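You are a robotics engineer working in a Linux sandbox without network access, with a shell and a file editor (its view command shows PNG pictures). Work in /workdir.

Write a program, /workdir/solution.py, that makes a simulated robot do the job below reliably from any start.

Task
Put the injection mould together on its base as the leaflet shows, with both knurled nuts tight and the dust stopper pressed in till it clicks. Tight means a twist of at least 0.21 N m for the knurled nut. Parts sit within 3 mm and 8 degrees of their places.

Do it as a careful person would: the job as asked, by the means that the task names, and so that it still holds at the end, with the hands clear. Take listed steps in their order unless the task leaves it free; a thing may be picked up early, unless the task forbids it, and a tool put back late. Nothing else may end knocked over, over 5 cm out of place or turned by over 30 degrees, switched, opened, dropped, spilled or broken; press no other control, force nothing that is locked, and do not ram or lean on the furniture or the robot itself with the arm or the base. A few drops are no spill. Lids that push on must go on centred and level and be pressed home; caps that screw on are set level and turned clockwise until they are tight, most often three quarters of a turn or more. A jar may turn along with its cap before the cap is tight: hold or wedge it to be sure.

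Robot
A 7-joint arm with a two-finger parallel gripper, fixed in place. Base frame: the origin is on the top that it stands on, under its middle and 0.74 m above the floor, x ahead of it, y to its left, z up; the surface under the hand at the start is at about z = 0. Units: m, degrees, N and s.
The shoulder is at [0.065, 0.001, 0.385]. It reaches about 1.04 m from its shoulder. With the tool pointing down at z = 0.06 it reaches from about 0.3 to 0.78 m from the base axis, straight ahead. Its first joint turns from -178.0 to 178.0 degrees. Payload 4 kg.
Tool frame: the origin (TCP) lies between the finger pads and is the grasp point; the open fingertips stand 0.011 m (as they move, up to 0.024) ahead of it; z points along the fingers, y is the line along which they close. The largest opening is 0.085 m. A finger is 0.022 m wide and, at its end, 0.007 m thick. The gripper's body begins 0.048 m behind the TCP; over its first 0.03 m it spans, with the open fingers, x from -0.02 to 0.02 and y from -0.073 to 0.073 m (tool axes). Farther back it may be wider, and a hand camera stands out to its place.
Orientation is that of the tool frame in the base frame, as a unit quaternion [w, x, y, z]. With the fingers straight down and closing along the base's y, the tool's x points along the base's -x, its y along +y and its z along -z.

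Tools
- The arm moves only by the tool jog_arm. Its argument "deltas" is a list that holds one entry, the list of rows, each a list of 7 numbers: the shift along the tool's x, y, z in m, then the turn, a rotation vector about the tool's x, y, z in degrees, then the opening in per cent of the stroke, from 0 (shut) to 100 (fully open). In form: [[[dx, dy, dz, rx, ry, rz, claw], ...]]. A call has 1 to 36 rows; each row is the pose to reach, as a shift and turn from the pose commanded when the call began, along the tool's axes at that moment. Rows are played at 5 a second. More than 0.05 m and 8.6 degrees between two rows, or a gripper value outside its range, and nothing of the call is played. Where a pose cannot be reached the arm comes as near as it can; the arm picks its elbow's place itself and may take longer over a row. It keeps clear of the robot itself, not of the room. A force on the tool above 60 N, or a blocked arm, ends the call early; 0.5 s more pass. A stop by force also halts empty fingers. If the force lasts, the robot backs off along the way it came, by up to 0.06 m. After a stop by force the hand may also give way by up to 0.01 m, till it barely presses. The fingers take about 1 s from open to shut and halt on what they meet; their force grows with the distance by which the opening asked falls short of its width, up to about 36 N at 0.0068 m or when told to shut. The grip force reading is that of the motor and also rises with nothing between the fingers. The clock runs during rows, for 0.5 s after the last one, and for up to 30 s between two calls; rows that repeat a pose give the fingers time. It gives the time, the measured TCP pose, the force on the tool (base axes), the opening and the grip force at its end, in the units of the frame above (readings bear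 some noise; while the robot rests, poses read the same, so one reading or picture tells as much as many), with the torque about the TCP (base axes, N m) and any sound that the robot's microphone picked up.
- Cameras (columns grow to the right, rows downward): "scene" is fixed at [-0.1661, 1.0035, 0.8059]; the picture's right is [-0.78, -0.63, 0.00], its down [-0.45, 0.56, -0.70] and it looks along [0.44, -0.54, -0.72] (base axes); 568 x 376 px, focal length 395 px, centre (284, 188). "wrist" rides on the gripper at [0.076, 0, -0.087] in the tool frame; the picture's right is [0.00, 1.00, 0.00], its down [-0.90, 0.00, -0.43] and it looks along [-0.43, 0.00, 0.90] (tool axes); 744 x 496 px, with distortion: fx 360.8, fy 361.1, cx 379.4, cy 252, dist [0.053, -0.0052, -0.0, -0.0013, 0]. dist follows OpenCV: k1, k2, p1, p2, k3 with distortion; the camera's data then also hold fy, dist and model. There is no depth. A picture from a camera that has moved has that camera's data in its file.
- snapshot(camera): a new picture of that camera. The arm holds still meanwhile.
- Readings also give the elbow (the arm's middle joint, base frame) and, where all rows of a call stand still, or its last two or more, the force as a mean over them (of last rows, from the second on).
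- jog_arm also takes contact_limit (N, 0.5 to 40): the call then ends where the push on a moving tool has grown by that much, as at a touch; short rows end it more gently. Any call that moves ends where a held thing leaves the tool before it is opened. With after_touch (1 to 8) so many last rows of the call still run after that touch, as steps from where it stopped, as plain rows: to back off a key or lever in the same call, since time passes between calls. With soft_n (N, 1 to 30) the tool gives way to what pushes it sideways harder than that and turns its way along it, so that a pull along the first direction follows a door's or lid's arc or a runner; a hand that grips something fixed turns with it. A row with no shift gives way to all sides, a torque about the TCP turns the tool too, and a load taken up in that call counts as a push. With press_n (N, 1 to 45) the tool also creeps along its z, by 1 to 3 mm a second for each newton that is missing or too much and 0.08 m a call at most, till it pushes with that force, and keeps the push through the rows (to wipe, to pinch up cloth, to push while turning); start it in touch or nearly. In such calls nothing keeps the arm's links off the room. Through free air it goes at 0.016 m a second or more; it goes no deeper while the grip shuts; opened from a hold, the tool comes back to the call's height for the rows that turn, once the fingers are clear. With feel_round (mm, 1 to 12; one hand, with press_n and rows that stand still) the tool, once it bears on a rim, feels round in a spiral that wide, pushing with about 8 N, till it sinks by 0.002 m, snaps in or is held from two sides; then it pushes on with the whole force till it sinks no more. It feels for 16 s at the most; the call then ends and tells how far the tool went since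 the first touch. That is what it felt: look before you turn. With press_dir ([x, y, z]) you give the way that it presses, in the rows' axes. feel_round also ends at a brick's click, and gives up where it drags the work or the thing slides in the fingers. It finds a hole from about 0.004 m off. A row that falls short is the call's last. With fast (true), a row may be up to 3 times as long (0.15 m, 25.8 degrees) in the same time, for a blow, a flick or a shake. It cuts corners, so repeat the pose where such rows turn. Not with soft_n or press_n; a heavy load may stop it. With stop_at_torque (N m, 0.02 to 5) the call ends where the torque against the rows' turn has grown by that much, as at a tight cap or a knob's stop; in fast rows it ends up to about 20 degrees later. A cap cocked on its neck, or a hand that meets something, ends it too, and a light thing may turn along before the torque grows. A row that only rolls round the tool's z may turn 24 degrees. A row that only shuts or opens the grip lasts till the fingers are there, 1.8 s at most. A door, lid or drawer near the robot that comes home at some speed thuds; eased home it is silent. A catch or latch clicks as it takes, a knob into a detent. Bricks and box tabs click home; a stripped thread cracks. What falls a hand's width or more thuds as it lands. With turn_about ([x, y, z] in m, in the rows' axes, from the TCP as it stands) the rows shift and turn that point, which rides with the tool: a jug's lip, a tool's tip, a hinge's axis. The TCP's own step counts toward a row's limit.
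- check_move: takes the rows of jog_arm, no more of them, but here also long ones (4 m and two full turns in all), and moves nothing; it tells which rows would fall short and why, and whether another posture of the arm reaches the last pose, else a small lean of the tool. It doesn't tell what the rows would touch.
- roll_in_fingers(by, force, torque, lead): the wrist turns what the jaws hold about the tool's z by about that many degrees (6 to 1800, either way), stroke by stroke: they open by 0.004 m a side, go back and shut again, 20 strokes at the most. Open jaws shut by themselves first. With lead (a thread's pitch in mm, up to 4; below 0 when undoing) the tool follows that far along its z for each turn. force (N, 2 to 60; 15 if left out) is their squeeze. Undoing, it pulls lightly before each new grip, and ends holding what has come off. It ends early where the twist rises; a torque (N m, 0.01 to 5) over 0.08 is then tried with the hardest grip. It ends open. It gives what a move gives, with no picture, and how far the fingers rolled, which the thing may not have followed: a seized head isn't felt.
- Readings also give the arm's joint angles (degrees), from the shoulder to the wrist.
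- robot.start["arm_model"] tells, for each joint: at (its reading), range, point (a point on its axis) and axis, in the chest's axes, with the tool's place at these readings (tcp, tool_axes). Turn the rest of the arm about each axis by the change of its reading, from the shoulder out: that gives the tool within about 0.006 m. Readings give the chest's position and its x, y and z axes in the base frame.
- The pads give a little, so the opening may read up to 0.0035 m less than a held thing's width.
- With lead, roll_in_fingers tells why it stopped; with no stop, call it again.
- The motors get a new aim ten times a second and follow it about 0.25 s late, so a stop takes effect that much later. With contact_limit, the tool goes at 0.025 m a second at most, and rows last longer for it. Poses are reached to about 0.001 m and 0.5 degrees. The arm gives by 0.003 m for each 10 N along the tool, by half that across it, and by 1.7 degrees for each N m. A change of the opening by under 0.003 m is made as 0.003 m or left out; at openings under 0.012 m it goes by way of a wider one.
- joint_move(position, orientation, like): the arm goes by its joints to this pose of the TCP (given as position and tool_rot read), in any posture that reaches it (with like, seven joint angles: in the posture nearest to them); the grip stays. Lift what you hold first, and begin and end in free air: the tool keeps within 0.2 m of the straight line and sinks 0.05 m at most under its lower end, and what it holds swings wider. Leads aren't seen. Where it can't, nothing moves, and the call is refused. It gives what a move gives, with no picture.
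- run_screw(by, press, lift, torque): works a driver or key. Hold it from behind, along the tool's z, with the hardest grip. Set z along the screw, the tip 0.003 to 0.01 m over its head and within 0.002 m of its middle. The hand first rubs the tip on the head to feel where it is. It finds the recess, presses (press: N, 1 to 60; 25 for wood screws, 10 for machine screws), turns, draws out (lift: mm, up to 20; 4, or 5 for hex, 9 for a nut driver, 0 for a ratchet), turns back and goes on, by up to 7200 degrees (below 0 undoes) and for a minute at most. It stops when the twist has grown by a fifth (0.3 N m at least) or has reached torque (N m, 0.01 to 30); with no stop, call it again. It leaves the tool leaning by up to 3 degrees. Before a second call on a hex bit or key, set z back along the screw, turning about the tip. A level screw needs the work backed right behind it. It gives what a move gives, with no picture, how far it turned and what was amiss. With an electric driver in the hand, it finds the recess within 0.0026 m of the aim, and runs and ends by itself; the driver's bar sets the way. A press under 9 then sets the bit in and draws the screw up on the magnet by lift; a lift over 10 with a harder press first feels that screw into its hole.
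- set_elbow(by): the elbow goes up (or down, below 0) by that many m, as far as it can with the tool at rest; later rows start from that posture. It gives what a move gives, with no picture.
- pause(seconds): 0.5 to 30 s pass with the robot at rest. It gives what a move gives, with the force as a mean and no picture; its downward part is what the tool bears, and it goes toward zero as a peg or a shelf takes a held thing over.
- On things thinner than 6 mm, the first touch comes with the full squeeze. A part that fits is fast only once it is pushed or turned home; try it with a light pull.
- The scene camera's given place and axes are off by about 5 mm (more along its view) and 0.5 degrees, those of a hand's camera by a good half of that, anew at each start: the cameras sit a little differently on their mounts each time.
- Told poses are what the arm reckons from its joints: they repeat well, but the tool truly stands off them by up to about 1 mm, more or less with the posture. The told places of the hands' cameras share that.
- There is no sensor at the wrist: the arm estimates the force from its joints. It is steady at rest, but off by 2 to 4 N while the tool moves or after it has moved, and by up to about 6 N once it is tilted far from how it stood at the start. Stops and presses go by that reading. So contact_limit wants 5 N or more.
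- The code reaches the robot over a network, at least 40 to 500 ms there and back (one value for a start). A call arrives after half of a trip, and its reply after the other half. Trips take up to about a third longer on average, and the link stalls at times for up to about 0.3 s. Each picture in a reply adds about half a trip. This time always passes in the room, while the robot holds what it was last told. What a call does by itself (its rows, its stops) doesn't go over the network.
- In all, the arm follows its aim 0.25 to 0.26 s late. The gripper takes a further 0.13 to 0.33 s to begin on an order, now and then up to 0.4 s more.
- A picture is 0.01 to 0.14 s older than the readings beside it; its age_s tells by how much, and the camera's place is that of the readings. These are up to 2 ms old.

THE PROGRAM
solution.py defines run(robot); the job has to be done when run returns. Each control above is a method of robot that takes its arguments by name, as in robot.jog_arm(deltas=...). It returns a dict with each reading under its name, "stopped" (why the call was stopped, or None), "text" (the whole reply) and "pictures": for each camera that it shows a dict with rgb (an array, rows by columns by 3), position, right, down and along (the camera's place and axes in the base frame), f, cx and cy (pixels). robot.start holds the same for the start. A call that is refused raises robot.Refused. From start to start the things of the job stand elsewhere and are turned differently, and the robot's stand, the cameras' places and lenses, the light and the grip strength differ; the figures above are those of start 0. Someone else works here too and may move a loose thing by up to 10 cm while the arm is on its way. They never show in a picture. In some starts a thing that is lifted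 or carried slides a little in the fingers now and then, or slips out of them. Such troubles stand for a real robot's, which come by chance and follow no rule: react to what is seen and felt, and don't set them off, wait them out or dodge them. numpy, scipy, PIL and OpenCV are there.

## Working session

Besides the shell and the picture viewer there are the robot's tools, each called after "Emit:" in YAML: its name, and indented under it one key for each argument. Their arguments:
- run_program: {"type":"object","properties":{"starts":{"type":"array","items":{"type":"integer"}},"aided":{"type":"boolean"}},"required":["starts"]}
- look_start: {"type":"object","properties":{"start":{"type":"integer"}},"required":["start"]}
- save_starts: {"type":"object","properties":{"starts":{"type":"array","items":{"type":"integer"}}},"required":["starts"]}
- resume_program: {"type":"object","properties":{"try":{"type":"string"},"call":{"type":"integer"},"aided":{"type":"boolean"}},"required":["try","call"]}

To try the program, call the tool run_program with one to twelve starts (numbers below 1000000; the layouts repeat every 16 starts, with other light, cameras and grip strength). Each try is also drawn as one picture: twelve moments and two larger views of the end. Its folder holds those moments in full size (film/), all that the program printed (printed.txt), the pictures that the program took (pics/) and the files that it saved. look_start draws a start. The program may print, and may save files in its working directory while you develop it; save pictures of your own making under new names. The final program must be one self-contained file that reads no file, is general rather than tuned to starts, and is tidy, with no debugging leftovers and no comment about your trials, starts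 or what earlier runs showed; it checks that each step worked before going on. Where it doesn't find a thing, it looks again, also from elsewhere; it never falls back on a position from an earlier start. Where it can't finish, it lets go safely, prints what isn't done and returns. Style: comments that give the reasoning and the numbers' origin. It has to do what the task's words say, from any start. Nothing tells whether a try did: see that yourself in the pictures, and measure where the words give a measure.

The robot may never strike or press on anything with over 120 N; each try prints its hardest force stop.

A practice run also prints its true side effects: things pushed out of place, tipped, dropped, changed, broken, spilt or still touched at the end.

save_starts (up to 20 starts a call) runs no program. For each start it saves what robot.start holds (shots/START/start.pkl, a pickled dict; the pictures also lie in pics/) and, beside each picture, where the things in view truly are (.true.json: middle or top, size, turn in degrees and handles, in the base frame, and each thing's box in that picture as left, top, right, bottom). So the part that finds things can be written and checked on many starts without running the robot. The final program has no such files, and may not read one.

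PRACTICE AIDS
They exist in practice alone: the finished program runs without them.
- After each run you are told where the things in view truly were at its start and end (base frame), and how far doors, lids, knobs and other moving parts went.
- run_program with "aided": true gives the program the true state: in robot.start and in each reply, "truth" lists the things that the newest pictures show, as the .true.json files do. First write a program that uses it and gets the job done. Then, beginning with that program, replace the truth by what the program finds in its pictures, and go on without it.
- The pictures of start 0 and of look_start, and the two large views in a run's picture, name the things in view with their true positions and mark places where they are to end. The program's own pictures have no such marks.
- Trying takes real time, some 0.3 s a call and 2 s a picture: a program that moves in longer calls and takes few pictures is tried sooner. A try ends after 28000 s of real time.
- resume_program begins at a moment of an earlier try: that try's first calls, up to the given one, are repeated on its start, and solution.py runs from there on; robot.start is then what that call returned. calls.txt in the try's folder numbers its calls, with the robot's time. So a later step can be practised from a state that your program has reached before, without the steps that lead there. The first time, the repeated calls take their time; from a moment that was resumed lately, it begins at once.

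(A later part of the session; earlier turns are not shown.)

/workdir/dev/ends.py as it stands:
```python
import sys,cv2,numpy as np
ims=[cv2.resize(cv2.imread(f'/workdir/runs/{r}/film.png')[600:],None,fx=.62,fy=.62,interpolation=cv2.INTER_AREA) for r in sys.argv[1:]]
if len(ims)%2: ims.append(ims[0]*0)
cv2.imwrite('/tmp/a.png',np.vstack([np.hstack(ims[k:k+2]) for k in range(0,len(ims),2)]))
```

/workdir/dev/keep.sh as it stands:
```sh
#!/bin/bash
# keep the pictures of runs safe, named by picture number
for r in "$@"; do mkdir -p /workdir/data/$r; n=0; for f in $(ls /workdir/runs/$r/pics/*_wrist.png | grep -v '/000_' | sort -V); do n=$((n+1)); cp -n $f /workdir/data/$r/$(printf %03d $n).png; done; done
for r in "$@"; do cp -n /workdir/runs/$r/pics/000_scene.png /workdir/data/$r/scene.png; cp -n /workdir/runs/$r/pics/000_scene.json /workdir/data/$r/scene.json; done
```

View /tmp/a.png

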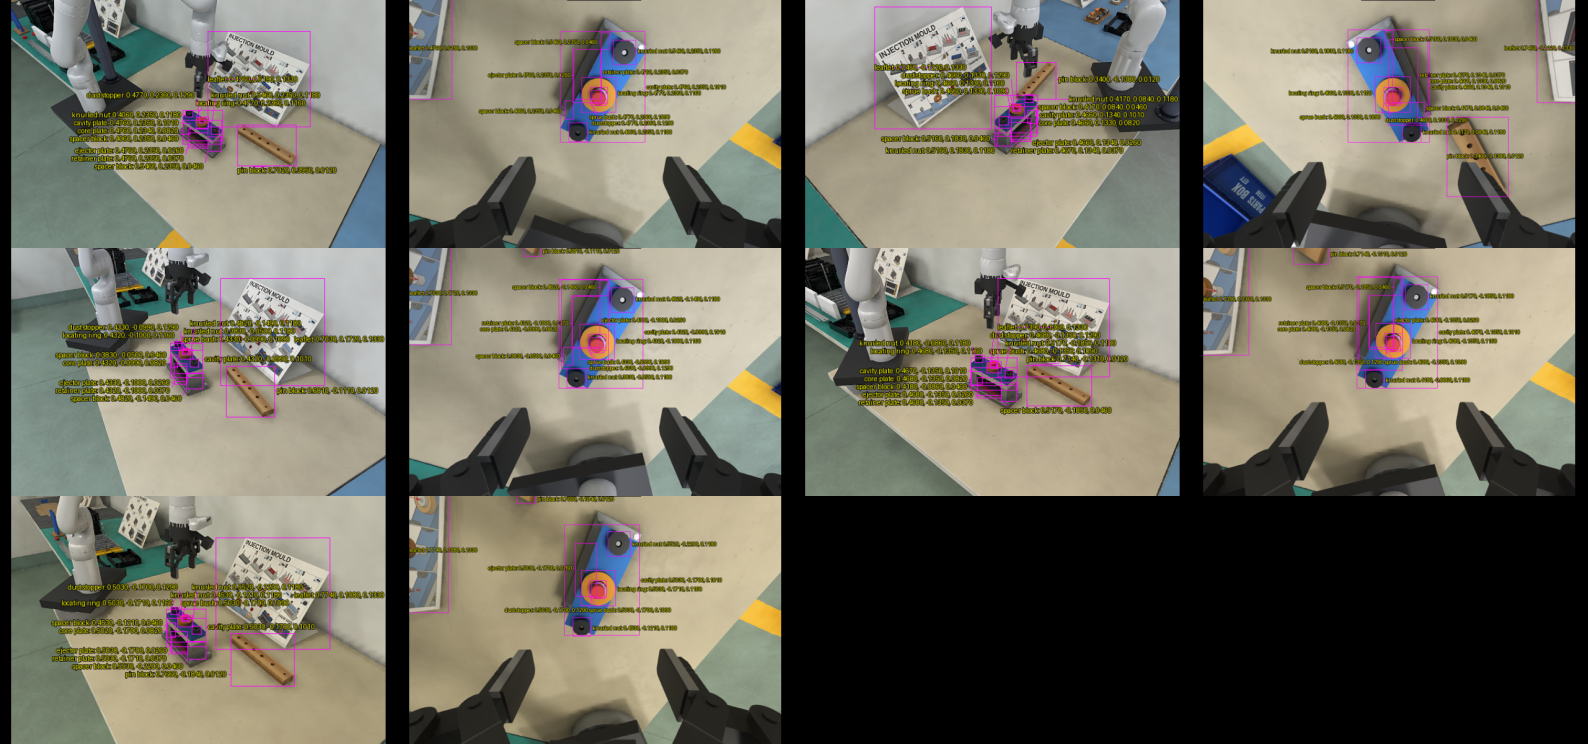

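Emit:
run_program:
  starts: [102,103,104,105,106,107]

```text
start 102: the program ran to its end; ended at 1756 s after 613 calls; force stops 0; side effects: none; picture: runs/045_start102/film.png
truly, at the start (base frame, m): ejector plate middle [0.301, 0.371, 0.006], turned -157.0 degrees; retainer plate middle [0.376, 0.275, 0.005], turned 127.0 degrees; core plate middle [0.197, 0.119, 0.01], turned -51.0 degrees; cavity plate middle [0.331, 0.149, 0.009], turned -27.0 degrees; ejector pin middle [0.468, 0.065, 0.048], turned -42.0 degrees; ejector pin middle [0.498, 0.038, 0.048], turned -42.0 degrees; ejector pin middle [0.528, 0.011, 0.048], turned -42.0 degrees; ejector pin middle [0.557, -0.015, 0.048], turned -42.0 degrees; spacer block middle [0.202, 0.286, 0.026], turned -148.0 degrees; return spring middle [0.344, -0.253, 0.015], turned 28.0 degrees; core insert middle [0.522, -0.096, 0.01], turned -91.0 degrees; spacer block middle [0.174, -0.08, 0.026], turned 165.0 degrees; return spring middle [0.364, -0.14, 0.015], turned -67.0 degrees; core insert middle [0.318, -0.197, 0.01], turned -148.0 degrees; sprue bush middle [0.469, -0.208, 0.017], turned 64.0 degrees; locating ring middle [0.598, 0.053, 0.006], turned -132.0 degrees
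truly, at the end (base frame, m): ejector plate middle [0.362, -0.029, 0.026], turned 135.0 degrees; retainer plate middle [0.362, -0.029, 0.037], turned -45.0 degrees; core plate middle [0.361, -0.03, 0.082], turned -45.0 degrees; cavity plate middle [0.362, -0.029, 0.101], turned -45.0 degrees; spacer block middle [0.312, 0.021, 0.046], turned 135.0 degrees; spacer block middle [0.411, -0.079, 0.046], turned 135.0 degrees; sprue bush middle [0.361, -0.029, 0.109], turned 114.0 degrees; locating ring middle [0.361, -0.028, 0.116], turned -177.0 degrees; knurled nut middle [0.312, 0.021, 0.118], turned -167.0 degrees; knurled nut middle [0.411, -0.078, 0.118], turned -148.0 degrees; dust stopper middle [0.361, -0.029, 0.129], turned 93.0 degrees; pin block middle [0.55, -0.009, 0.012], turned -42.0 degrees; leaflet middle [0.622, 0.246, 0.133], turned -45.0 degrees
The mould is together, both nuts are tight and the stopper has clicked in.

start 103: the program ran to its end; ended at 1719 s after 577 calls; force stops 0; side effects: none; picture: runs/045_start103/film.png
truly, at the start (base frame, m): ejector plate middle [0.238, 0.339, 0.006], turned -66.0 degrees; retainer plate middle [0.428, 0.367, 0.005], turned -86.0 degrees; core plate middle [0.392, 0.026, 0.01], turned 155.0 degrees; cavity plate middle [0.238, 0.176, 0.009], turned -27.0 degrees; ejector pin middle [0.591, 0.306, 0.048], turned -3.0 degrees; ejector pin middle [0.631, 0.304, 0.048], turned -3.0 degrees; ejector pin middle [0.671, 0.302, 0.048], turned -3.0 degrees; ejector pin middle [0.711, 0.3, 0.048], turned -3.0 degrees; spacer block middle [0.136, 0.313, 0.026], turned 47.0 degrees; return spring middle [0.573, 0.412, 0.015], turned 112.0 degrees; core insert middle [0.883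, 0.326, 0.01], turned -25.0 degrees; spacer block middle [0.021, 0.261, 0.026], turned 126.0 degrees; return spring middle [0.446, 0.265, 0.015], turned 142.0 degrees; core insert middle [0.529, 0.035, 0.01], turned 109.0 degrees; sprue bush middle [0.637, 0.413, 0.017], turned 67.0 degrees; locating ring middle [0.932, 0.139, 0.006], turned -8.0 degrees
truly, at the end (base frame, m): ejector plate middle [0.476, 0.185, 0.026], turned -180.0 degrees; retainer plate middle [0.476, 0.185, 0.037], turned 180.0 degrees; core plate middle [0.476, 0.185, 0.082], turned 180.0 degrees; cavity plate middle [0.476, 0.185, 0.101], turned 0.0 degrees; spacer block middle [0.406, 0.185, 0.046], turned 0.0 degrees; spacer block middle [0.546, 0.185, 0.046], turned 0.0 degrees; sprue bush middle [0.476, 0.186, 0.109], turned 67.0 degrees; locating ring middle [0.476, 0.186, 0.116], turned -22.0 degrees; knurled nut middle [0.406, 0.185, 0.118], turned 18.0 degrees; knurled nut middle [0.546, 0.185, 0.118], turned 97.0 degrees; dust stopper middle [0.476, 0.186, 0.129], turned -98.0 degrees; pin block middle [0.701, 0.301, 0.012], turned -3.0 degrees; leaflet middle [0.476, 0.569, 0.133], turned 0.0 degrees
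The mould is together, both nuts are tight and the stopper has clicked in.

start 104: the program ran to its end; ended at 1629 s after 583 calls; force stops 0; side effects: none; picture: runs/045_start104/film.png
truly, at the start (base frame, m): ejector plate middle [0.413, 0.161, 0.006], turned 11.0 degrees; retainer plate middle [0.521, 0.001, 0.005], turned 46.0 degrees; core plate middle [0.216, -0.158, 0.01], turned -57.0 degrees; ejector pin middle [0.597, -0.08, 0.048], turned -20.0 degrees; ejector pin middle [0.634, -0.094, 0.048], turned -20.0 degrees; ejector pin middle [0.672, -0.107, 0.048], turned -20.0 degrees; ejector pin middle [0.71, -0.121, 0.048], turned -20.0 degrees; spacer block middle [0.157, 0.305, 0.026], turned 146.0 degrees; return spring middle [0.587, 0.104, 0.015], turned 63.0 degrees; core insert middle [0.445, 0.061, 0.01], turned 160.0 degrees; spacer block middle [0.383, 0.373, 0.026], turned 58.0 degrees; return spring middle [0.62, -0.216, 0.015], turned -155.0 degrees; core insert middle [0.452, -0.371, 0.01], turned -12.0 degrees; sprue bush middle [0.589, -0.011, 0.017], turned 172.0 degrees; locating ring middle [0.45, -0.269, 0.006], turned 22.0 degrees; knurled nut middle [0.711, -0.292, 0.008], turned 139.0 degrees
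truly, at the end (base frame, m): ejector plate middle [0.433, -0.1, 0.026], turned -45.0 degrees; retainer plate middle [0.433, -0.1, 0.037], turned -45.0 degrees; core plate middle [0.432, -0.099, 0.082], turned -45.0 degrees; cavity plate middle [0.432, -0.1, 0.101], turned -45.0 degrees; spacer block middle [0.383, -0.05, 0.046], turned -45.0 degrees; spacer block middle [0.482, -0.149, 0.046], turned -45.0 degrees; sprue bush middle [0.433, -0.1, 0.109], turned 157.0 degrees; locating ring middle [0.433, -0.1, 0.116], turned 6.0 degrees; knurled nut middle [0.383, -0.05, 0.118], turned 151.0 degrees; knurled nut middle [0.482, -0.149, 0.118], turned -125.0 degrees; dust stopper middle [0.433, -0.1, 0.129], turned 28.0 degrees; pin block middle [0.7, -0.117, 0.012], turned -20.0 degrees; leaflet middle [0.712, 0.166, 0.133], turned -44.0 degrees
Trying again: the spring is no longer there.
The mould is together, both nuts are tight and the stopper has clicked in.

start 105: the program ran to its end; ended at 1606 s after 573 calls; force stops 0; side effects: none; picture: runs/045_start105/film.png
truly, at the start (base frame, m): ejector plate middle [0.057, 0.524, 0.006], turned -141.0 degrees; retainer plate middle [0.325, 0.377, 0.005], turned 16.0 degrees; core plate middle [0.234, 0.055, 0.01], turned -75.0 degrees; cavity plate middle [0.16, 0.293, 0.009], turned -30.0 degrees; ejector pin middle [0.484, 0.382, 0.048], turned 0.0 degrees; ejector pin middle [0.524, 0.382, 0.048], turned 0.0 degrees; ejector pin middle [0.564, 0.382, 0.048], turned 0.0 degrees; ejector pin middle [0.604, 0.382, 0.048], turned 0.0 degrees; spacer block middle [0.065, 0.405, 0.026], turned -77.0 degrees; return spring middle [0.7, 0.217, 0.015], turned -100.0 degrees;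 core insert middle [0.625, 0.29, 0.01], turned 93.0 degrees; spacer block middle [0.157, 0.395, 0.026], turned -90.0 degrees; return spring middle [0.753, 0.356, 0.015], turned 85.0 degrees; core insert middle [0.501, 0.145, 0.01], turned -102.0 degrees; sprue bush middle [0.533, 0.45, 0.017], turned 53.0 degrees; locating ring middle [0.526, 0.058, 0.006], turned 26.0 degrees
truly, at the end (base frame, m): ejector plate middle [0.376, 0.235, 0.026], turned 0.0 degrees; retainer plate middle [0.376, 0.235, 0.037], turned 0.0 degrees; core plate middle [0.376, 0.234, 0.082], turned 180.0 degrees; cavity plate middle [0.376, 0.235, 0.101], turned 180.0 degrees; spacer block middle [0.446, 0.234, 0.046], turned 180.0 degrees; spacer block middle [0.306, 0.235, 0.046], turned 180.0 degrees; sprue bush middle [0.377, 0.235, 0.109], turned 38.0 degrees; locating ring middle [0.377, 0.235, 0.116], turned 25.0 degrees; knurled nut middle [0.306, 0.235, 0.118], turned -151.0 degrees; knurled nut middle [0.446, 0.235, 0.118], turned 85.0 degrees; dust stopper middle [0.377, 0.235, 0.129], turned 120.0 degrees; pin block middle [0.594, 0.381, 0.012], turned 0.0 degrees; leaflet middle [0.359, 0.596, 0.133], turned 1.0 degrees
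The mould is together, both nuts are tight and the stopper has clicked in.

start 106: the program ran to its end; ended at 1865 s after 642 calls; force stops 0; side effects: none; picture: runs/045_start106/film.png
truly, at the start (base frame, m): ejector plate middle [0.157, 0.368, 0.006], turned 24.0 degrees; retainer plate middle [0.334, 0.337, 0.005], turned -126.0 degrees; core plate middle [0.165, 0.093, 0.01], turned 88.0 degrees; cavity plate middle [0.174, 0.237, 0.009], turned -2.0 degrees; ejector pin middle [0.468, 0.304, 0.048], turned 2.0 degrees; ejector pin middle [0.508, 0.305, 0.048], turned 2.0 degrees; ejector pin middle [0.548, 0.306, 0.048], turned 2.0 degrees; ejector pin middle [0.588, 0.307, 0.048], turned 2.0 degrees; spacer block middle [0.316, 0.045, 0.026], turned -17.0 degrees; return spring middle [0.713, 0.365, 0.015], turned -126.0 degrees; core insert middle [0.455, 0.043, 0.01], turned 89.0 degrees; spacer block middle [0.024, 0.264, 0.026], turned -36.0 degrees; return spring middle [0.434, 0.09, 0.015], turned -66.0 degrees; core insert middle [0.63, 0.149, 0.01], turned 62.0 degrees; sprue bush middle [0.833, 0.338, 0.017], turned -177.0 degrees; locating ring middle [0.765, 0.106, 0.006], turned -60.0 degrees
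truly, at the end (base frame, m): ejector plate middle [0.426, 0.185, 0.026], turned 0.0 degrees; retainer plate middle [0.426, 0.185, 0.037], turned -180.0 degrees; core plate middle [0.426, 0.185, 0.082], turned 0.0 degrees; cavity plate middle [0.426, 0.185, 0.101], turned 0.0 degrees; spacer block middle [0.356, 0.185, 0.046], turned 0.0 degrees; spacer block middle [0.496, 0.185, 0.046], turned -180.0 degrees; sprue bush middle [0.426, 0.186, 0.109], turned -172.0 degrees; locating ring middle [0.427, 0.185, 0.116], turned -75.0 degrees; knurled nut middle [0.356, 0.185, 0.118], turned -41.0 degrees; knurled nut middle [0.496, 0.185, 0.118], turned -33.0 degrees; dust stopper middle [0.426, 0.186, 0.129], turned -134.0 degrees; pin block middle [0.577, 0.307, 0.012], turned 2.0 degrees; leaflet middle [0.366, 0.546, 0.133], turned 3.0 degrees
The mould is together, both nuts are tight and the stopper has clicked in.

start 107: the program ran to its end; ended at 1489 s after 545 calls; force stops 0; side effects: none; picture: runs/045_start107/film.png
truly, at the start (base frame, m): ejector plate middle [0.22, 0.335, 0.006], turned 45.0 degrees; retainer plate middle [0.472, 0.242, 0.005], turned -8.0 degrees; core plate middle [0.347, -0.095, 0.01], turned 122.0 degrees; cavity plate middle [0.273, 0.188, 0.009], turned -12.0 degrees; ejector pin middle [0.626, 0.219, 0.048], turned -7.0 degrees; ejector pin middle [0.666, 0.214, 0.048], turned -7.0 degrees; ejector pin middle [0.705, 0.21, 0.048], turned -7.0 degrees; ejector pin middle [0.745, 0.205, 0.048], turned -7.0 degrees; spacer block middle [0.415, 0.378, 0.026], turned -60.0 degrees; return spring middle [0.387, 0.299, 0.015], turned 20.0 degrees; core insert middle [0.337, 0.289, 0.01], turned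 77.0 degrees; spacer block middle [0.085, 0.29, 0.026], turned -159.0 degrees; return spring middle [0.76, 0.095, 0.015], turned 78.0 degrees; core insert middle [0.692, 0.298, 0.01], turned 12.0 degrees; sprue bush middle [0.575, 0.068, 0.012], turned 8.0 degrees; locating ring middle [0.857, 0.122, 0.006], turned 168.0 degrees
truly, at the end (base frame, m): ejector plate middle [0.476, 0.135, 0.026], turned 0.0 degrees; retainer plate middle [0.476, 0.135, 0.037], turned 0.0 degrees; core plate middle [0.476, 0.135, 0.082], turned -180.0 degrees; cavity plate middle [0.476, 0.135, 0.101], turned 0.0 degrees; spacer block middle [0.406, 0.135, 0.046], turned 180.0 degrees; spacer block middle [0.546, 0.135, 0.046], turned -180.0 degrees; sprue bush middle [0.476, 0.135, 0.109], turned 63.0 degrees; locating ring middle [0.476, 0.135, 0.116], turned 124.0 degrees; knurled nut middle [0.406, 0.135, 0.118], turned -65.0 degrees; knurled nut middle [0.546, 0.135, 0.118], turned -123.0 degrees; dust stopper middle [0.476, 0.135, 0.129], turned -138.0 degrees; pin block middle [0.735, 0.206, 0.012], turned -7.0 degrees; leaflet middle [0.476, 0.519, 0.133], turned 0.0 degrees
The mould is together, both nuts are tight and the stopper has clicked in.
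```

```bash
cd /workdir; dev/keep.sh 045_start{102,103,104,105,106,107}; python dev/ends.py 045_start{102,103,104,105,106,107}; cmp solution.py data/final2.py && echo same; grep -v 'jog_arm$\|snapshot$\|set_elbow$' runs/045_start102/calls.txt | head -20; echo; grep -h 'rolled' runs/042_start93/log.txt | grep -v '^      \.' | cut -c1-330 | head -10; grep -h 'pressed' runs/042_start93/log.txt | cut -c1-200
```

```text
same
480 1171.7 s roll_in_fingers
481 1233.3 s roll_in_fingers
482 1285.0 s roll_in_fingers
483 1298.4 s roll_in_fingers
519 1442.8 s roll_in_fingers
520 1504.4 s roll_in_fingers
521 1547.0 s roll_in_fingers
522 1560.3 s roll_in_fingers

   rolled 5.4 : 940.0 strokes: 6
   rolled 3.7 : 730.0 strokes: 5
   rolled 2.6 : 363.0 strokes: 5 stopped: the twist at the wrist rose to the torque asked for
   rolled 2.6 : 1.0 strokes: 2 stopped: the twist at the wrist rose to the torque asked for
   rolled 5.0 : 930.0 strokes: 6
   rolled 2.7 : 720.0 strokes: 5
   rolled 1.4 : 373.0 strokes: 5 stopped: the twist at the wrist rose to the torque asked for
   rolled 1.3 : 1.0 strokes: 2 stopped: the twist at the wrist rose to the torque asked for
   pressed True -0.8 [-9.1, -6.1, 45.8]
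```

View /tmp/a.png

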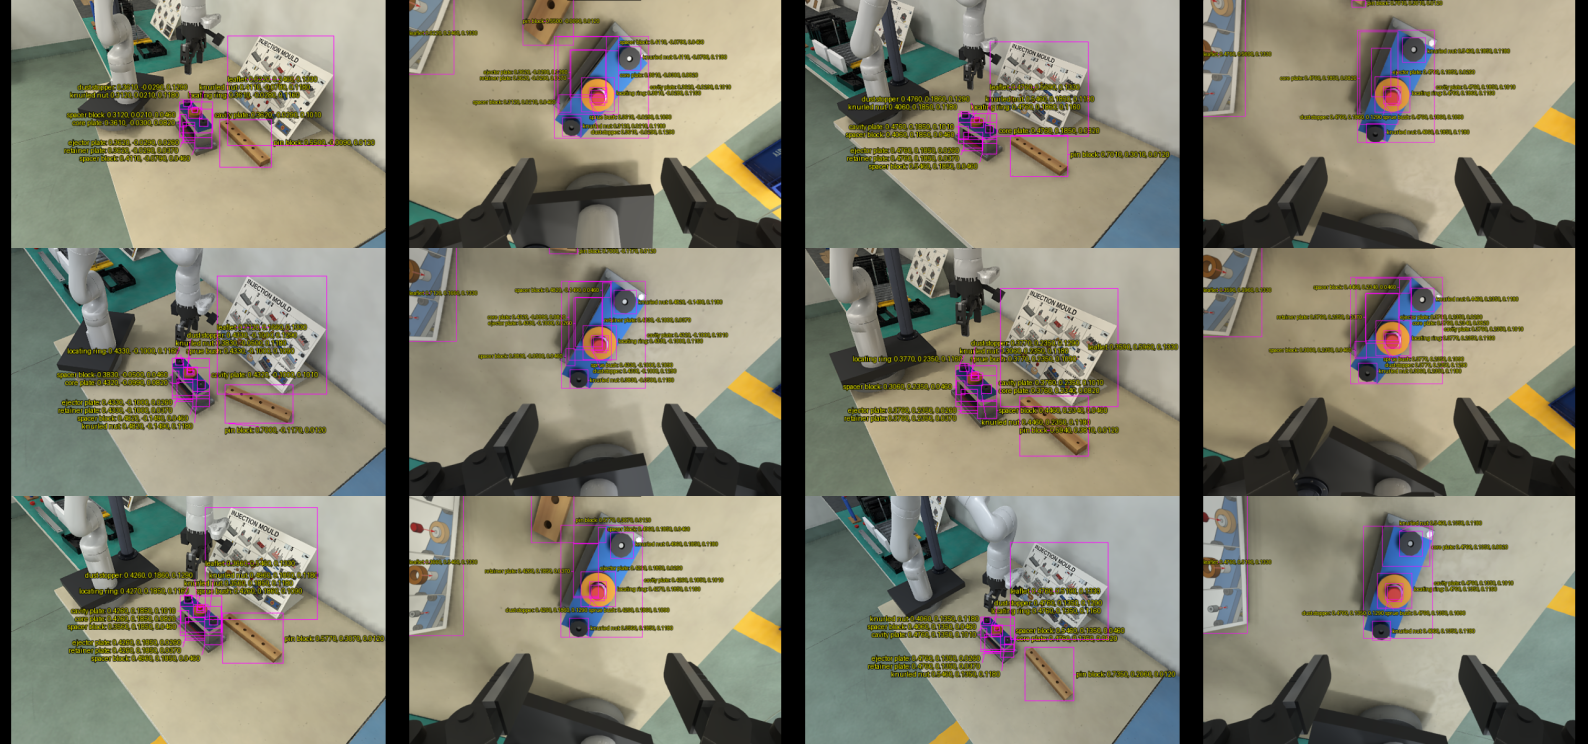

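Emit:
run_program:
  starts: [108,109,110,111,112,113,114,115,116,117,118,119]

```text
start 108: the program ran to its end; ended at 1990 s after 638 calls; force stops 0; side effects: none; picture: runs/046_start108/film.png
truly, at the start (base frame, m): ejector plate middle [0.617, 0.338, 0.006], turned -163.0 degrees; retainer plate middle [0.498, -0.063, 0.005], turned -118.0 degrees; core plate middle [0.31, 0.184, 0.01], turned -116.0 degrees; cavity plate middle [0.504, 0.111, 0.009], turned -147.0 degrees; ejector pin middle [0.385, -0.177, 0.048], turned -134.0 degrees; ejector pin middle [0.358, -0.206, 0.048], turned -134.0 degrees; ejector pin middle [0.33, -0.235, 0.048], turned -134.0 degrees; ejector pin middle [0.302, -0.263, 0.048], turned -134.0 degrees; spacer block middle [0.765, 0.233, 0.026], turned -1.0 degrees; return spring middle [0.331, -0.144, 0.015], turned 109.0 degrees; core insert middle [0.176, -0.369, 0.01], turned -135.0 degrees; spacer block middle [0.67, 0.141, 0.026], turned -60.0 degrees; return spring middle [0.076, -0.375, 0.015], turned -179.0 degrees; core insert middle [0.248, -0.15, 0.01], turned -5.0 degrees; sprue bush middle [0.391, -0.086, 0.017], turned 123.0 degrees; locating ring middle [0.088, -0.286, 0.006], turned -127.0 degrees
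truly, at the end (base frame, m): ejector plate middle [0.325, -0.008, 0.026], turned -135.0 degrees; retainer plate middle [0.325, -0.008, 0.037], turned -135.0 degrees; core plate middle [0.325, -0.008, 0.082], turned -135.0 degrees; cavity plate middle [0.325, -0.008, 0.101], turned -135.0 degrees; spacer block middle [0.375, 0.042, 0.046], turned 45.0 degrees; spacer block middle [0.275, -0.057, 0.046], turned 45.0 degrees; sprue bush middle [0.325, -0.008, 0.109], turned 138.0 degrees; locating ring middle [0.325, -0.008, 0.116], turned 7.0 degrees; knurled nut middle [0.374, 0.042, 0.118], turned 162.0 degrees; knurled nut middle [0.275, -0.057, 0.118], turned 125.0 degrees; dust stopper middle [0.325, -0.008, 0.129], turned 178.0 degrees; pin block middle [0.309, -0.256, 0.012], turned -134.0 degrees; leaflet middle [0.578, -0.266, 0.133], turned -134.0 degrees
Trying again: the ejector slipped from the fingers.
Trying again: the pin slipped from the fingers.
The mould is together, both nuts are tight and the stopper has clicked in.

start 109: the program ran to its end; ended at 1854 s after 672 calls; force stops 0; side effects: none; picture: runs/046_start109/film.png
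truly, at the start (base frame, m): ejector plate middle [0.285, 0.348, 0.006], turned 145.0 degrees; retainer plate middle [0.353, 0.114, 0.005], turned -5.0 degrees; core plate middle [0.188, 0.206, 0.01], turned -175.0 degrees; cavity plate middle [-0.041, 0.404, 0.009], turned 160.0 degrees; ejector pin middle [0.466, 0.39, 0.048], turned 0.0 degrees; ejector pin middle [0.506, 0.39, 0.048], turned 0.0 degrees; ejector pin middle [0.546, 0.39, 0.048], turned 0.0 degrees; ejector pin middle [0.586, 0.39, 0.048], turned 0.0 degrees; spacer block middle [0.116, 0.302, 0.026], turned 3.0 degrees; return spring middle [0.631, 0.33, 0.015], turned 49.0 degrees; core insert middle [0.757, 0.411, 0.01], turned -69.0 degrees; spacer block middle [0.177, 0.42, 0.026], turned 144.0 degrees; return spring middle [0.611, 0.453, 0.015], turned 161.0 degrees; core insert middle [0.548, 0.289, 0.01], turned 68.0 degrees; sprue bush middle [0.379, 0.443, 0.017], turned 135.0 degrees; locating ring middle [0.56, 0.111, 0.006], turned -151.0 degrees
truly, at the end (base frame, m): ejector plate middle [0.376, 0.235, 0.026], turned 0.0 degrees; retainer plate middle [0.376, 0.235, 0.037], turned 0.0 degrees; core plate middle [0.376, 0.234, 0.082], turned 0.0 degrees; cavity plate middle [0.376, 0.235, 0.101], turned 0.0 degrees; spacer block middle [0.446, 0.235, 0.046], turned 0.0 degrees; spacer block middle [0.306, 0.235, 0.046], turned 0.0 degrees; sprue bush middle [0.376, 0.235, 0.109], turned 113.0 degrees; locating ring middle [0.377, 0.236, 0.116], turned -165.0 degrees; knurled nut middle [0.446, 0.235, 0.118], turned -111.0 degrees; knurled nut middle [0.306, 0.235, 0.118], turned 152.0 degrees; dust stopper middle [0.376, 0.235, 0.129], turned 43.0 degrees; pin block middle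 [0.576, 0.39, 0.012], turned 0.0 degrees; leaflet middle [0.467, 0.596, 0.133], turned -4.0 degrees
Trying again: the cavity slipped from the fingers.
Trying again: the cavity slipped from the fingers.
Trying again: the nut slipped from the fingers.
The mould is together, both nuts are tight and the stopper has clicked in.

start 110: the program ran to its end; ended at 2026 s after 692 calls; force stops 0; side effects: none; picture: runs/046_start110/film.png
truly, at the start (base frame, m): ejector plate middle [0.132, 0.492, 0.006], turned 50.0 degrees; retainer plate middle [0.282, 0.421, 0.005], turned 41.0 degrees; core plate middle [0.227, 0.176, 0.01], turned 107.0 degrees; cavity plate middle [0.261, 0.317, 0.009], turned -1.0 degrees; ejector pin middle [0.617, 0.315, 0.048], turned 13.0 degrees; ejector pin middle [0.656, 0.324, 0.048], turned 13.0 degrees; ejector pin middle [0.695, 0.332, 0.048], turned 13.0 degrees; ejector pin middle [0.734, 0.341, 0.048], turned 13.0 degrees; spacer block middle [0.453, 0.089, 0.026], turned -89.0 degrees; return spring middle [0.651, 0.429, 0.015], turned -53.0 degrees; core insert middle [0.435, 0.375, 0.01], turned 104.0 degrees; spacer block middle [0.068, 0.264, 0.026], turned 84.0 degrees; return spring middle [0.701, 0.218, 0.015], turned 166.0 degrees; core insert middle [0.644, 0.021, 0.01], turned -10.0 degrees; sprue bush middle [0.716, 0.428, 0.017], turned 35.0 degrees; locating ring middle [0.925, 0.311, 0.006], turned 26.0 degrees
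truly, at the end (base frame, m): ejector plate middle [0.476, 0.234, 0.026], turned 0.0 degrees; retainer plate middle [0.476, 0.235, 0.037], turned 0.0 degrees; core plate middle [0.476, 0.235, 0.082], turned 0.0 degrees; cavity plate middle [0.476, 0.235, 0.101], turned 0.0 degrees; spacer block middle [0.406, 0.235, 0.046], turned -180.0 degrees; spacer block middle [0.546, 0.235, 0.046], turned 0.0 degrees; sprue bush middle [0.476, 0.236, 0.109], turned 36.0 degrees; locating ring middle [0.477, 0.236, 0.116], turned 12.0 degrees; knurled nut middle [0.546, 0.235, 0.118], turned 14.0 degrees; knurled nut middle [0.406, 0.235, 0.118], turned 123.0 degrees; dust stopper middle [0.476, 0.236, 0.129], turned 27.0 degrees; pin block middle [0.724, 0.339, 0.012], turned 13.0 degrees; leaflet middle [0.431, 0.618, 0.133], turned 0.0 degrees
Trying again: the spacer slipped from the fingers.
Trying again: the retainer slipped from the fingers.
The mould is together, both nuts are tight and the stopper has clicked in.

start 111: the program ran to its end; ended at 1697 s after 578 calls; force stops 0; side effects: none; picture: runs/046_start111/film.png
truly, at the start (base frame, m): ejector plate middle [0.359, 0.032, 0.006], turned 137.0 degrees; retainer plate middle [0.452, 0.094, 0.005], turned -53.0 degrees; core plate middle [0.264, -0.088, 0.01], turned -138.0 degrees; cavity plate middle [0.237, 0.237, 0.009], turned -117.0 degrees; ejector pin middle [0.559, -0.101, 0.048], turned -45.0 degrees; ejector pin middle [0.588, -0.129, 0.048], turned -45.0 degrees; ejector pin middle [0.616, -0.158, 0.048], turned -45.0 degrees; ejector pin middle [0.644, -0.186, 0.048], turned -45.0 degrees; spacer block middle [0.324, 0.185, 0.026], turned 0.0 degrees; return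 spring middle [0.622, -0.29, 0.015], turned -165.0 degrees; core insert middle [0.644, -0.347, 0.01], turned -175.0 degrees; spacer block middle [0.149, -0.179, 0.026], turned 177.0 degrees; return spring middle [0.299, -0.165, 0.015], turned -36.0 degrees; core insert middle [0.771, -0.181, 0.01], turned -176.0 degrees; sprue bush middle [0.424, -0.262, 0.011], turned 114.0 degrees; locating ring middle [0.799, -0.335, 0.006], turned -134.0 degrees
truly, at the end (base frame, m): ejector plate middle [0.432, -0.17, 0.026], turned 135.0 degrees; retainer plate middle [0.432, -0.171, 0.037], turned -45.0 degrees; core plate middle [0.432, -0.17, 0.082], turned 135.0 degrees; cavity plate middle [0.432, -0.171, 0.101], turned 135.0 degrees; spacer block middle [0.383, -0.121, 0.046], turned -45.0 degrees; spacer block middle [0.482, -0.22, 0.046], turned 135.0 degrees; sprue bush middle [0.433, -0.171, 0.109], turned -152.0 degrees; locating ring middle [0.433, -0.171, 0.116], turned -149.0 degrees; knurled nut middle [0.482, -0.22, 0.118], turned -104.0 degrees; knurled nut middle [0.383, -0.121, 0.118], turned -103.0 degrees; dust stopper middle [0.433, -0.171, 0.129], turned -22.0 degrees; pin block middle [0.637, -0.179, 0.012], turned -45.0 degrees; leaflet middle [0.649, 0.145, 0.133], turned -44.0 degrees
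Trying again: the insert is no longer there.
The mould is together, both nuts are tight and the stopper has clicked in.

start 112: the program ran to its end; ended at 2045 s after 666 calls; force stops 0; side effects: none; picture: runs/046_start112/film.png
truly, at the start (base frame, m): ejector plate middle [0.435, 0.539, 0.006], turned 32.0 degrees; retainer plate middle [0.128, 0.391, 0.005], turned 122.0 degrees; core plate middle [0.117, 0.577, 0.01], turned -98.0 degrees; cavity plate middle [0.259, 0.628, 0.009], turned 129.0 degrees; ejector pin middle [0.399, 0.372, 0.048], turned -107.0 degrees; ejector pin middle [0.387, 0.334, 0.048], turned -107.0 degrees; ejector pin middle [0.376, 0.296, 0.048], turned -107.0 degrees; ejector pin middle [0.364, 0.257, 0.048], turned -107.0 degrees; spacer block middle [0.237, 0.824, 0.026], turned -75.0 degrees; core insert middle [0.165, 0.281, 0.01], turned 136.0 degrees; spacer block middle [0.344, 0.835, 0.026], turned 131.0 degrees; return spring middle [0.409, 0.07, 0.015], turned 104.0 degrees; core insert middle [0.351, 0.077, 0.01], turned 54.0 degrees; sprue bush middle [0.386, 0.447, 0.017], turned 36.0 degrees; locating ring middle [0.001, 0.285, 0.006], turned -67.0 degrees; knurled nut middle [0.259, 0.252, 0.008], turned -126.0 degrees
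truly, at the end (base frame, m): ejector plate middle [0.235, 0.424, 0.026], turned 90.0 degrees; retainer plate middle [0.235, 0.424, 0.037], turned 90.0 degrees; core plate middle [0.234, 0.424, 0.082], turned -90.0 degrees; cavity plate middle [0.235, 0.424, 0.101], turned 90.0 degrees; spacer block middle [0.235, 0.354, 0.046], turned -90.0 degrees; spacer block middle [0.235, 0.494, 0.046], turned 90.0 degrees; sprue bush middle [0.235, 0.424, 0.109], turned 53.0 degrees; locating ring middle [0.235, 0.424, 0.116], turned -76.0 degrees; knurled nut middle [0.235, 0.354, 0.118], turned -107.0 degrees; knurled nut middle [0.235, 0.494, 0.118], turned -97.0 degrees; dust stopper middle [0.235, 0.424, 0.129], turned 86.0 degrees; pin block middle [0.367, 0.267, 0.012], turned -107.0 degrees; leaflet middle [0.616, 0.412, 0.133], turned -90.0 degrees
The mould is together, both nuts are tight and the stopper has clicked in.

start 113: the program ran to its end; ended at 1457 s after 559 calls; force stops 0; side effects: none; picture: runs/046_start113/film.png
truly, at the start (base frame, m): ejector plate middle [0.257, 0.378, 0.006], turned -75.0 degrees; retainer plate middle [0.424, 0.373, 0.005], turned -18.0 degrees; core plate middle [0.38, 0.084, 0.01], turned 156.0 degrees; cavity plate middle [0.149, 0.472, 0.009], turned -88.0 degrees; ejector pin middle [0.593, 0.394, 0.048], turned 1.0 degrees; ejector pin middle [0.633, 0.394, 0.048], turned 1.0 degrees; ejector pin middle [0.673, 0.395, 0.048], turned 1.0 degrees; ejector pin middle [0.713, 0.395, 0.048], turned 1.0 degrees; spacer block middle [0.035, 0.431, 0.026], turned 43.0 degrees; return spring middle [0.578, 0.159, 0.015], turned 70.0 degrees; core insert middle [0.869, 0.114, 0.01], turned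 -28.0 degrees; spacer block middle [0.065, 0.258, 0.026], turned -133.0 degrees; return spring middle [0.51, 0.13, 0.015], turned -22.0 degrees; core insert middle [0.657, 0.154, 0.01], turned 91.0 degrees; sprue bush middle [0.64, 0.323, 0.017], turned 61.0 degrees; locating ring middle [0.628, 0.247, 0.006], turned -6.0 degrees
truly, at the end (base frame, m): ejector plate middle [0.476, 0.235, 0.026], turned -180.0 degrees; retainer plate middle [0.476, 0.235, 0.037], turned 0.0 degrees; core plate middle [0.476, 0.235, 0.082], turned 180.0 degrees; cavity plate middle [0.476, 0.235, 0.101], turned -180.0 degrees; spacer block middle [0.406, 0.235, 0.046], turned 0.0 degrees; spacer block middle [0.546, 0.235, 0.046], turned 180.0 degrees; sprue bush middle [0.477, 0.236, 0.109], turned 61.0 degrees; locating ring middle [0.477, 0.235, 0.116], turned -37.0 degrees; knurled nut middle [0.546, 0.235, 0.118], turned -47.0 degrees; knurled nut middle [0.406, 0.235, 0.118], turned -72.0 degrees; dust stopper middle [0.477, 0.236, 0.129], turned -147.0 degrees; pin block middle [0.702, 0.395, 0.012], turned 1.0 degrees; leaflet middle [0.476, 0.619, 0.133], turned 0.0 degrees
The mould is together, both nuts are tight and the stopper has clicked in.

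start 114: the program ran to its end; ended at 2110 s after 644 calls; force stops 0; side effects: none; picture: runs/046_start114/film.png
truly, at the start (base frame, m): ejector plate middle [0.849, 0.207, 0.006], turned 91.0 degrees; retainer plate middle [0.464, 0.301, 0.005], turned 127.0 degrees; core plate middle [0.541, 0.388, 0.01], turned 154.0 degrees; cavity plate middle [0.684, 0.209, 0.009], turned -133.0 degrees; ejector pin middle [0.408, -0.052, 0.048], turned -128.0 degrees; ejector pin middle [0.383, -0.083, 0.048], turned -128.0 degrees; ejector pin middle [0.358, -0.114, 0.048], turned -128.0 degrees; ejector pin middle [0.333, -0.146, 0.048], turned -128.0 degrees; spacer block middle [0.674, 0.416, 0.026], turned 137.0 degrees; return spring middle [0.59, 0.13, 0.015], turned -173.0 degrees; core insert middle [0.246, -0.024, 0.01], turned -44.0 degrees; spacer block middle [0.582, 0.022, 0.026], turned -109.0 degrees; return spring middle [0.54, -0.115, 0.015], turned 92.0 degrees; core insert middle [0.312, 0.017, 0.01], turned -62.0 degrees; sprue bush middle [0.48, -0.178, 0.017], turned 58.0 degrees; locating ring middle [0.405, -0.324, 0.006], turned -18.0 degrees
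truly, at the end (base frame, m): ejector plate middle [0.466, 0.134, 0.026], turned 45.0 degrees; retainer plate middle [0.466, 0.134, 0.037], turned -135.0 degrees; core plate middle [0.466, 0.134, 0.082], turned -135.0 degrees; cavity plate middle [0.466, 0.133, 0.101], turned -135.0 degrees; spacer block middle [0.516, 0.183, 0.046], turned 45.0 degrees; spacer block middle [0.417, 0.084, 0.046], turned -135.0 degrees; sprue bush middle [0.467, 0.133, 0.109], turned 103.0 degrees; locating ring middle [0.466, 0.133, 0.116], turned 71.0 degrees; knurled nut middle [0.516, 0.183, 0.118], turned -105.0 degrees; knurled nut middle [0.417, 0.084, 0.118], turned -39.0 degrees; dust stopper middle [0.467, 0.133, 0.129], turned 70.0 degrees; pin block middle [0.34, -0.138, 0.012], turned -128.0 degrees; leaflet middle [0.745, -0.122, 0.133], turned -134.0 degrees
The mould is together, both nuts are tight and the stopper has clicked in.

start 115: the program ran to its end; ended at 1758 s after 594 calls; force stops 0; side effects: none; picture: runs/046_start115/film.png
truly, at the start (base frame, m): ejector plate middle [0.498, 0.112, 0.006], turned -15.0 degrees; retainer plate middle [0.583, -0.223, 0.005], turned 2.0 degrees; core plate middle [0.289, -0.112, 0.01], turned -85.0 degrees; cavity plate middle [0.263, 0.116, 0.009], turned -35.0 degrees; ejector pin middle [0.61, -0.027, 0.048], turned -50.0 degrees; ejector pin middle [0.636, -0.058, 0.048], turned -50.0 degrees; ejector pin middle [0.662, -0.088, 0.048], turned -50.0 degrees; ejector pin middle [0.688, -0.119, 0.048], turned -50.0 degrees; spacer block middle [0.295, 0.208, 0.026], turned 105.0 degrees; return spring middle [0.494, -0.029, 0.015], turned 145.0 degrees; core insert middle [0.463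, -0.3, 0.01], turned 8.0 degrees; spacer block middle [0.24, 0.014, 0.026], turned -33.0 degrees; return spring middle [0.791, -0.098, 0.015], turned -156.0 degrees; core insert middle [0.823, -0.253, 0.01], turned 166.0 degrees; sprue bush middle [0.694, -0.014, 0.017], turned 155.0 degrees; locating ring middle [0.549, -0.35, 0.006], turned 138.0 degrees
truly, at the end (base frame, m): ejector plate middle [0.433, -0.1, 0.026], turned -45.0 degrees; retainer plate middle [0.432, -0.1, 0.037], turned -45.0 degrees; core plate middle [0.431, -0.1, 0.082], turned -45.0 degrees; cavity plate middle [0.432, -0.1, 0.101], turned -45.0 degrees; spacer block middle [0.383, -0.05, 0.046], turned -45.0 degrees; spacer block middle [0.482, -0.149, 0.046], turned -45.0 degrees; sprue bush middle [0.433, -0.1, 0.109], turned 143.0 degrees; locating ring middle [0.433, -0.099, 0.116], turned 121.0 degrees; knurled nut middle [0.383, -0.05, 0.118], turned -31.0 degrees; knurled nut middle [0.482, -0.149, 0.118], turned -32.0 degrees; dust stopper middle [0.433, -0.1, 0.129], turned 20.0 degrees; pin block middle [0.681, -0.111, 0.012], turned -50.0 degrees; leaflet middle [0.703, 0.172, 0.133], turned -45.0 degrees
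Trying again: the cavity slipped from the fingers.
The mould is together, both nuts are tight and the stopper has clicked in.

start 116: the program ran to its end; ended at 1662 s after 571 calls; force stops 0; side effects: none; picture: runs/046_start116/film.png
truly, at the start (base frame, m): ejector plate middle [0.257, 0.323, 0.006], turned -74.0 degrees; retainer plate middle [0.337, 0.113, 0.005], turned -12.0 degrees; core plate middle [0.274, -0.111, 0.01], turned 124.0 degrees; cavity plate middle [0.466, 0.182, 0.009], turned 133.0 degrees; ejector pin middle [0.644, -0.047, 0.048], turned -50.0 degrees; ejector pin middle [0.67, -0.078, 0.048], turned -50.0 degrees; ejector pin middle [0.696, -0.109, 0.048], turned -50.0 degrees; ejector pin middle [0.721, -0.139, 0.048], turned -50.0 degrees; spacer block middle [0.514, 0.032, 0.026], turned 76.0 degrees; return spring middle [0.574, 0.057, 0.015], turned 55.0 degrees; core insert middle [0.592, -0.27, 0.01], turned 80.0 degrees; spacer block middle [0.226, 0.049, 0.026], turned -171.0 degrees; return spring middle [0.506, -0.344, 0.015], turned 178.0 degrees; core insert middle [0.512, -0.467, 0.01], turned 143.0 degrees; sprue bush middle [0.539, -0.069, 0.017], turned -165.0 degrees; locating ring middle [0.69, -0.452, 0.006], turned -2.0 degrees
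truly, at the end (base frame, m): ejector plate middle [0.468, -0.135, 0.026], turned 135.0 degrees; retainer plate middle [0.468, -0.135, 0.037], turned -45.0 degrees; core plate middle [0.468, -0.135, 0.082], turned 135.0 degrees; cavity plate middle [0.468, -0.135, 0.101], turned 135.0 degrees; spacer block middle [0.517, -0.185, 0.046], turned -45.0 degrees; spacer block middle [0.418, -0.086, 0.046], turned 135.0 degrees; sprue bush middle [0.468, -0.135, 0.109], turned 165.0 degrees; locating ring middle [0.468, -0.135, 0.116], turned -1.0 degrees; knurled nut middle [0.517, -0.185, 0.118], turned 136.0 degrees; knurled nut middle [0.418, -0.086, 0.118], turned -66.0 degrees; dust stopper middle [0.468, -0.135, 0.129], turned 34.0 degrees; pin block middle [0.715, -0.132, 0.012], turned -50.0 degrees; leaflet middle [0.739, 0.136, 0.133], turned -45.0 degrees
Trying again: something is in the way to the core.
The mould is together, both nuts are tight and the stopper has clicked in.

start 117: the program ran to its end; ended at 1607 s after 585 calls; force stops 0; side effects: none; picture: runs/046_start117/film.png
truly, at the start (base frame, m): ejector plate middle [0.466, 0.188, 0.006], turned 114.0 degrees; retainer plate middle [0.594, 0.011, 0.005], turned -54.0 degrees; core plate middle [0.302, -0.088, 0.01], turned -5.0 degrees; cavity plate middle [0.423, 0.016, 0.009], turned -19.0 degrees; ejector pin middle [0.689, -0.106, 0.048], turned -45.0 degrees; ejector pin middle [0.717, -0.134, 0.048], turned -45.0 degrees; ejector pin middle [0.745, -0.162, 0.048], turned -45.0 degrees; ejector pin middle [0.774, -0.191, 0.048], turned -45.0 degrees; spacer block middle [0.338, 0.291, 0.026], turned -25.0 degrees; return spring middle [0.496, -0.418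, 0.015], turned -170.0 degrees; core insert middle [0.864, -0.326, 0.01], turned -126.0 degrees; spacer block middle [0.262, 0.155, 0.026], turned 13.0 degrees; return spring middle [0.681, -0.379, 0.015], turned -30.0 degrees; core insert middle [0.768, -0.351, 0.01], turned -76.0 degrees; sprue bush middle [0.653, -0.165, 0.017], turned -17.0 degrees; locating ring middle [0.549, -0.319, 0.006], turned 126.0 degrees
truly, at the end (base frame, m): ejector plate middle [0.503, -0.171, 0.026], turned -45.0 degrees; retainer plate middle [0.503, -0.171, 0.037], turned -45.0 degrees; core plate middle [0.502, -0.17, 0.082], turned -45.0 degrees; cavity plate middle [0.502, -0.17, 0.101], turned -45.0 degrees; spacer block middle [0.454, -0.121, 0.046], turned -45.0 degrees; spacer block middle [0.553, -0.22, 0.046], turned -45.0 degrees; sprue bush middle [0.503, -0.17, 0.109], turned -15.0 degrees; locating ring middle [0.503, -0.171, 0.116], turned 142.0 degrees; knurled nut middle [0.453, -0.121, 0.118], turned -73.0 degrees; knurled nut middle [0.552, -0.22, 0.118], turned 170.0 degrees; dust stopper middle [0.503, -0.17, 0.129], turned -94.0 degrees; pin block middle [0.767, -0.184, 0.012], turned -45.0 degrees; leaflet middle [0.774, 0.108, 0.133], turned -45.0 degrees
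The mould is together, both nuts are tight and the stopper has clicked in.

start 118: the program ran to its end; ended at 1611 s after 611 calls; force stops 0; side effects: none; picture: runs/046_start118/film.png
truly, at the start (base frame, m): ejector plate middle [0.301, 0.371, 0.006], turned -157.0 degrees; retainer plate middle [0.376, 0.275, 0.005], turned 127.0 degrees; core plate middle [0.197, 0.119, 0.01], turned -51.0 degrees; cavity plate middle [0.331, 0.149, 0.009], turned -27.0 degrees; ejector pin middle [0.468, 0.065, 0.048], turned -42.0 degrees; ejector pin middle [0.498, 0.038, 0.048], turned -42.0 degrees; ejector pin middle [0.528, 0.011, 0.048], turned -42.0 degrees; ejector pin middle [0.557, -0.015, 0.048], turned -42.0 degrees; spacer block middle [0.202, 0.286, 0.026], turned -148.0 degrees; return spring middle [0.344, -0.253, 0.015], turned 28.0 degrees; core insert middle [0.522, -0.096, 0.01], turned -91.0 degrees; spacer block middle [0.174, -0.08, 0.026], turned 165.0 degrees; return spring middle [0.364, -0.14, 0.015], turned -67.0 degrees; core insert middle [0.318, -0.197, 0.01], turned -148.0 degrees; sprue bush middle [0.469, -0.208, 0.017], turned 64.0 degrees; locating ring middle [0.598, 0.053, 0.006], turned -132.0 degrees
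truly, at the end (base frame, m): ejector plate middle [0.362, -0.029, 0.026], turned 135.0 degrees; retainer plate middle [0.361, -0.029, 0.037], turned -45.0 degrees; core plate middle [0.361, -0.029, 0.082], turned -45.0 degrees; cavity plate middle [0.361, -0.029, 0.101], turned -45.0 degrees; spacer block middle [0.312, 0.02, 0.046], turned 135.0 degrees; spacer block middle [0.411, -0.079, 0.046], turned 135.0 degrees; sprue bush middle [0.362, -0.029, 0.109], turned 94.0 degrees; locating ring middle [0.362, -0.029, 0.116], turned -132.0 degrees; knurled nut middle [0.312, 0.021, 0.118], turned -165.0 degrees; knurled nut middle [0.411, -0.078, 0.118], turned -148.0 degrees; dust stopper middle [0.362, -0.029, 0.129], turned 93.0 degrees; pin block middle [0.55, -0.009, 0.012], turned -42.0 degrees; leaflet middle [0.622, 0.246, 0.133], turned -45.0 degrees
The mould is together, both nuts are tight and the stopper has clicked in.

start 119: the program ran to its end; ended at 1766 s after 600 calls; force stops 0; side effects: none; picture: runs/046_start119/film.png
truly, at the start (base frame, m): ejector plate middle [0.238, 0.339, 0.006], turned -66.0 degrees; retainer plate middle [0.428, 0.367, 0.005], turned -86.0 degrees; core plate middle [0.392, 0.026, 0.01], turned 155.0 degrees; cavity plate middle [0.238, 0.176, 0.009], turned -27.0 degrees; ejector pin middle [0.591, 0.306, 0.048], turned -3.0 degrees; ejector pin middle [0.631, 0.304, 0.048], turned -3.0 degrees; ejector pin middle [0.671, 0.302, 0.048], turned -3.0 degrees; ejector pin middle [0.711, 0.3, 0.048], turned -3.0 degrees; spacer block middle [0.136, 0.313, 0.026], turned 47.0 degrees; return spring middle [0.573, 0.412, 0.015], turned 112.0 degrees; core insert middle [0.883,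 0.326, 0.01], turned -25.0 degrees; spacer block middle [0.021, 0.261, 0.026], turned 126.0 degrees; return spring middle [0.446, 0.265, 0.015], turned 142.0 degrees; core insert middle [0.529, 0.035, 0.01], turned 109.0 degrees; sprue bush middle [0.637, 0.413, 0.017], turned 67.0 degrees; locating ring middle [0.932, 0.139, 0.006], turned -8.0 degrees
truly, at the end (base frame, m): ejector plate middle [0.476, 0.185, 0.026], turned 180.0 degrees; retainer plate middle [0.476, 0.185, 0.037], turned 180.0 degrees; core plate middle [0.476, 0.184, 0.082], turned 180.0 degrees; cavity plate middle [0.476, 0.185, 0.101], turned 0.0 degrees; spacer block middle [0.406, 0.185, 0.046], turned 0.0 degrees; spacer block middle [0.546, 0.185, 0.046], turned 0.0 degrees; sprue bush middle [0.477, 0.185, 0.109], turned 80.0 degrees; locating ring middle [0.477, 0.184, 0.116], turned -10.0 degrees; knurled nut middle [0.406, 0.185, 0.118], turned 14.0 degrees; knurled nut middle [0.546, 0.185, 0.118], turned 83.0 degrees; dust stopper middle [0.477, 0.185, 0.129], turned -100.0 degrees; pin block middle [0.701, 0.301, 0.012], turned -2.0 degrees; leaflet middle [0.476, 0.569, 0.133], turned 0.0 degrees
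Trying again: something is in the way to the ejector.
The mould is together, both nuts are tight and the stopper has clicked in.
```

```bash
cd /workdir; cmp solution.py runs/046_start119/solution.py && cmp solution.py runs/044_start96/solution.py && echo "same file as in the runs"; wc -l solution.py; awk 'length>115' solution.py | wc -l; grep -n 'DEV\|open(\|pickle\|truth\|imread\|imwrite\|DBG\|SLIP\|SEARCHED' solution.py; grep -n -i 'trial\|earlier run\|start [0-9]' solution.py; grep -n 'print(' solution.py
echo "tries with a slip:"; grep -l 'slipped' runs/04[456]_*/printed.txt | cut -d/ -f2 | tr '\n' ' '; echo; cat runs/04[456]_*/printed.txt | sed -E 's/the (spacer|ejector|pin|retainer|spring|core|insert|cavity|nut|bush|ring|stopper)( |\.)/the X\2/' | sort | uniq -c
python dev/ends.py 046_start{108..119}
```

```text
same file as in the runs
2055 solution.py
0
2035:                print(f"Trying again: {trouble}.")
2052:        print("The mould is together, both nuts are tight and the stopper has clicked in.")
2054:        print(f"Stopped: {trouble}. Not done: {', '.join(kind for kind, _ in job.bench.steps_left())}.")
tries with a slip:
044_start100 044_start96 044_start97 046_start108 046_start109 046_start110 046_start115 
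     24 The mould is together, both nuts are tight and the X has clicked in.
      2 Trying again: something is in the way to the X.
      5 Trying again: the X is no longer there.
     15 Trying again: the X slipped from the fingers.
      2 Trying again: the fingers missed the X.
```

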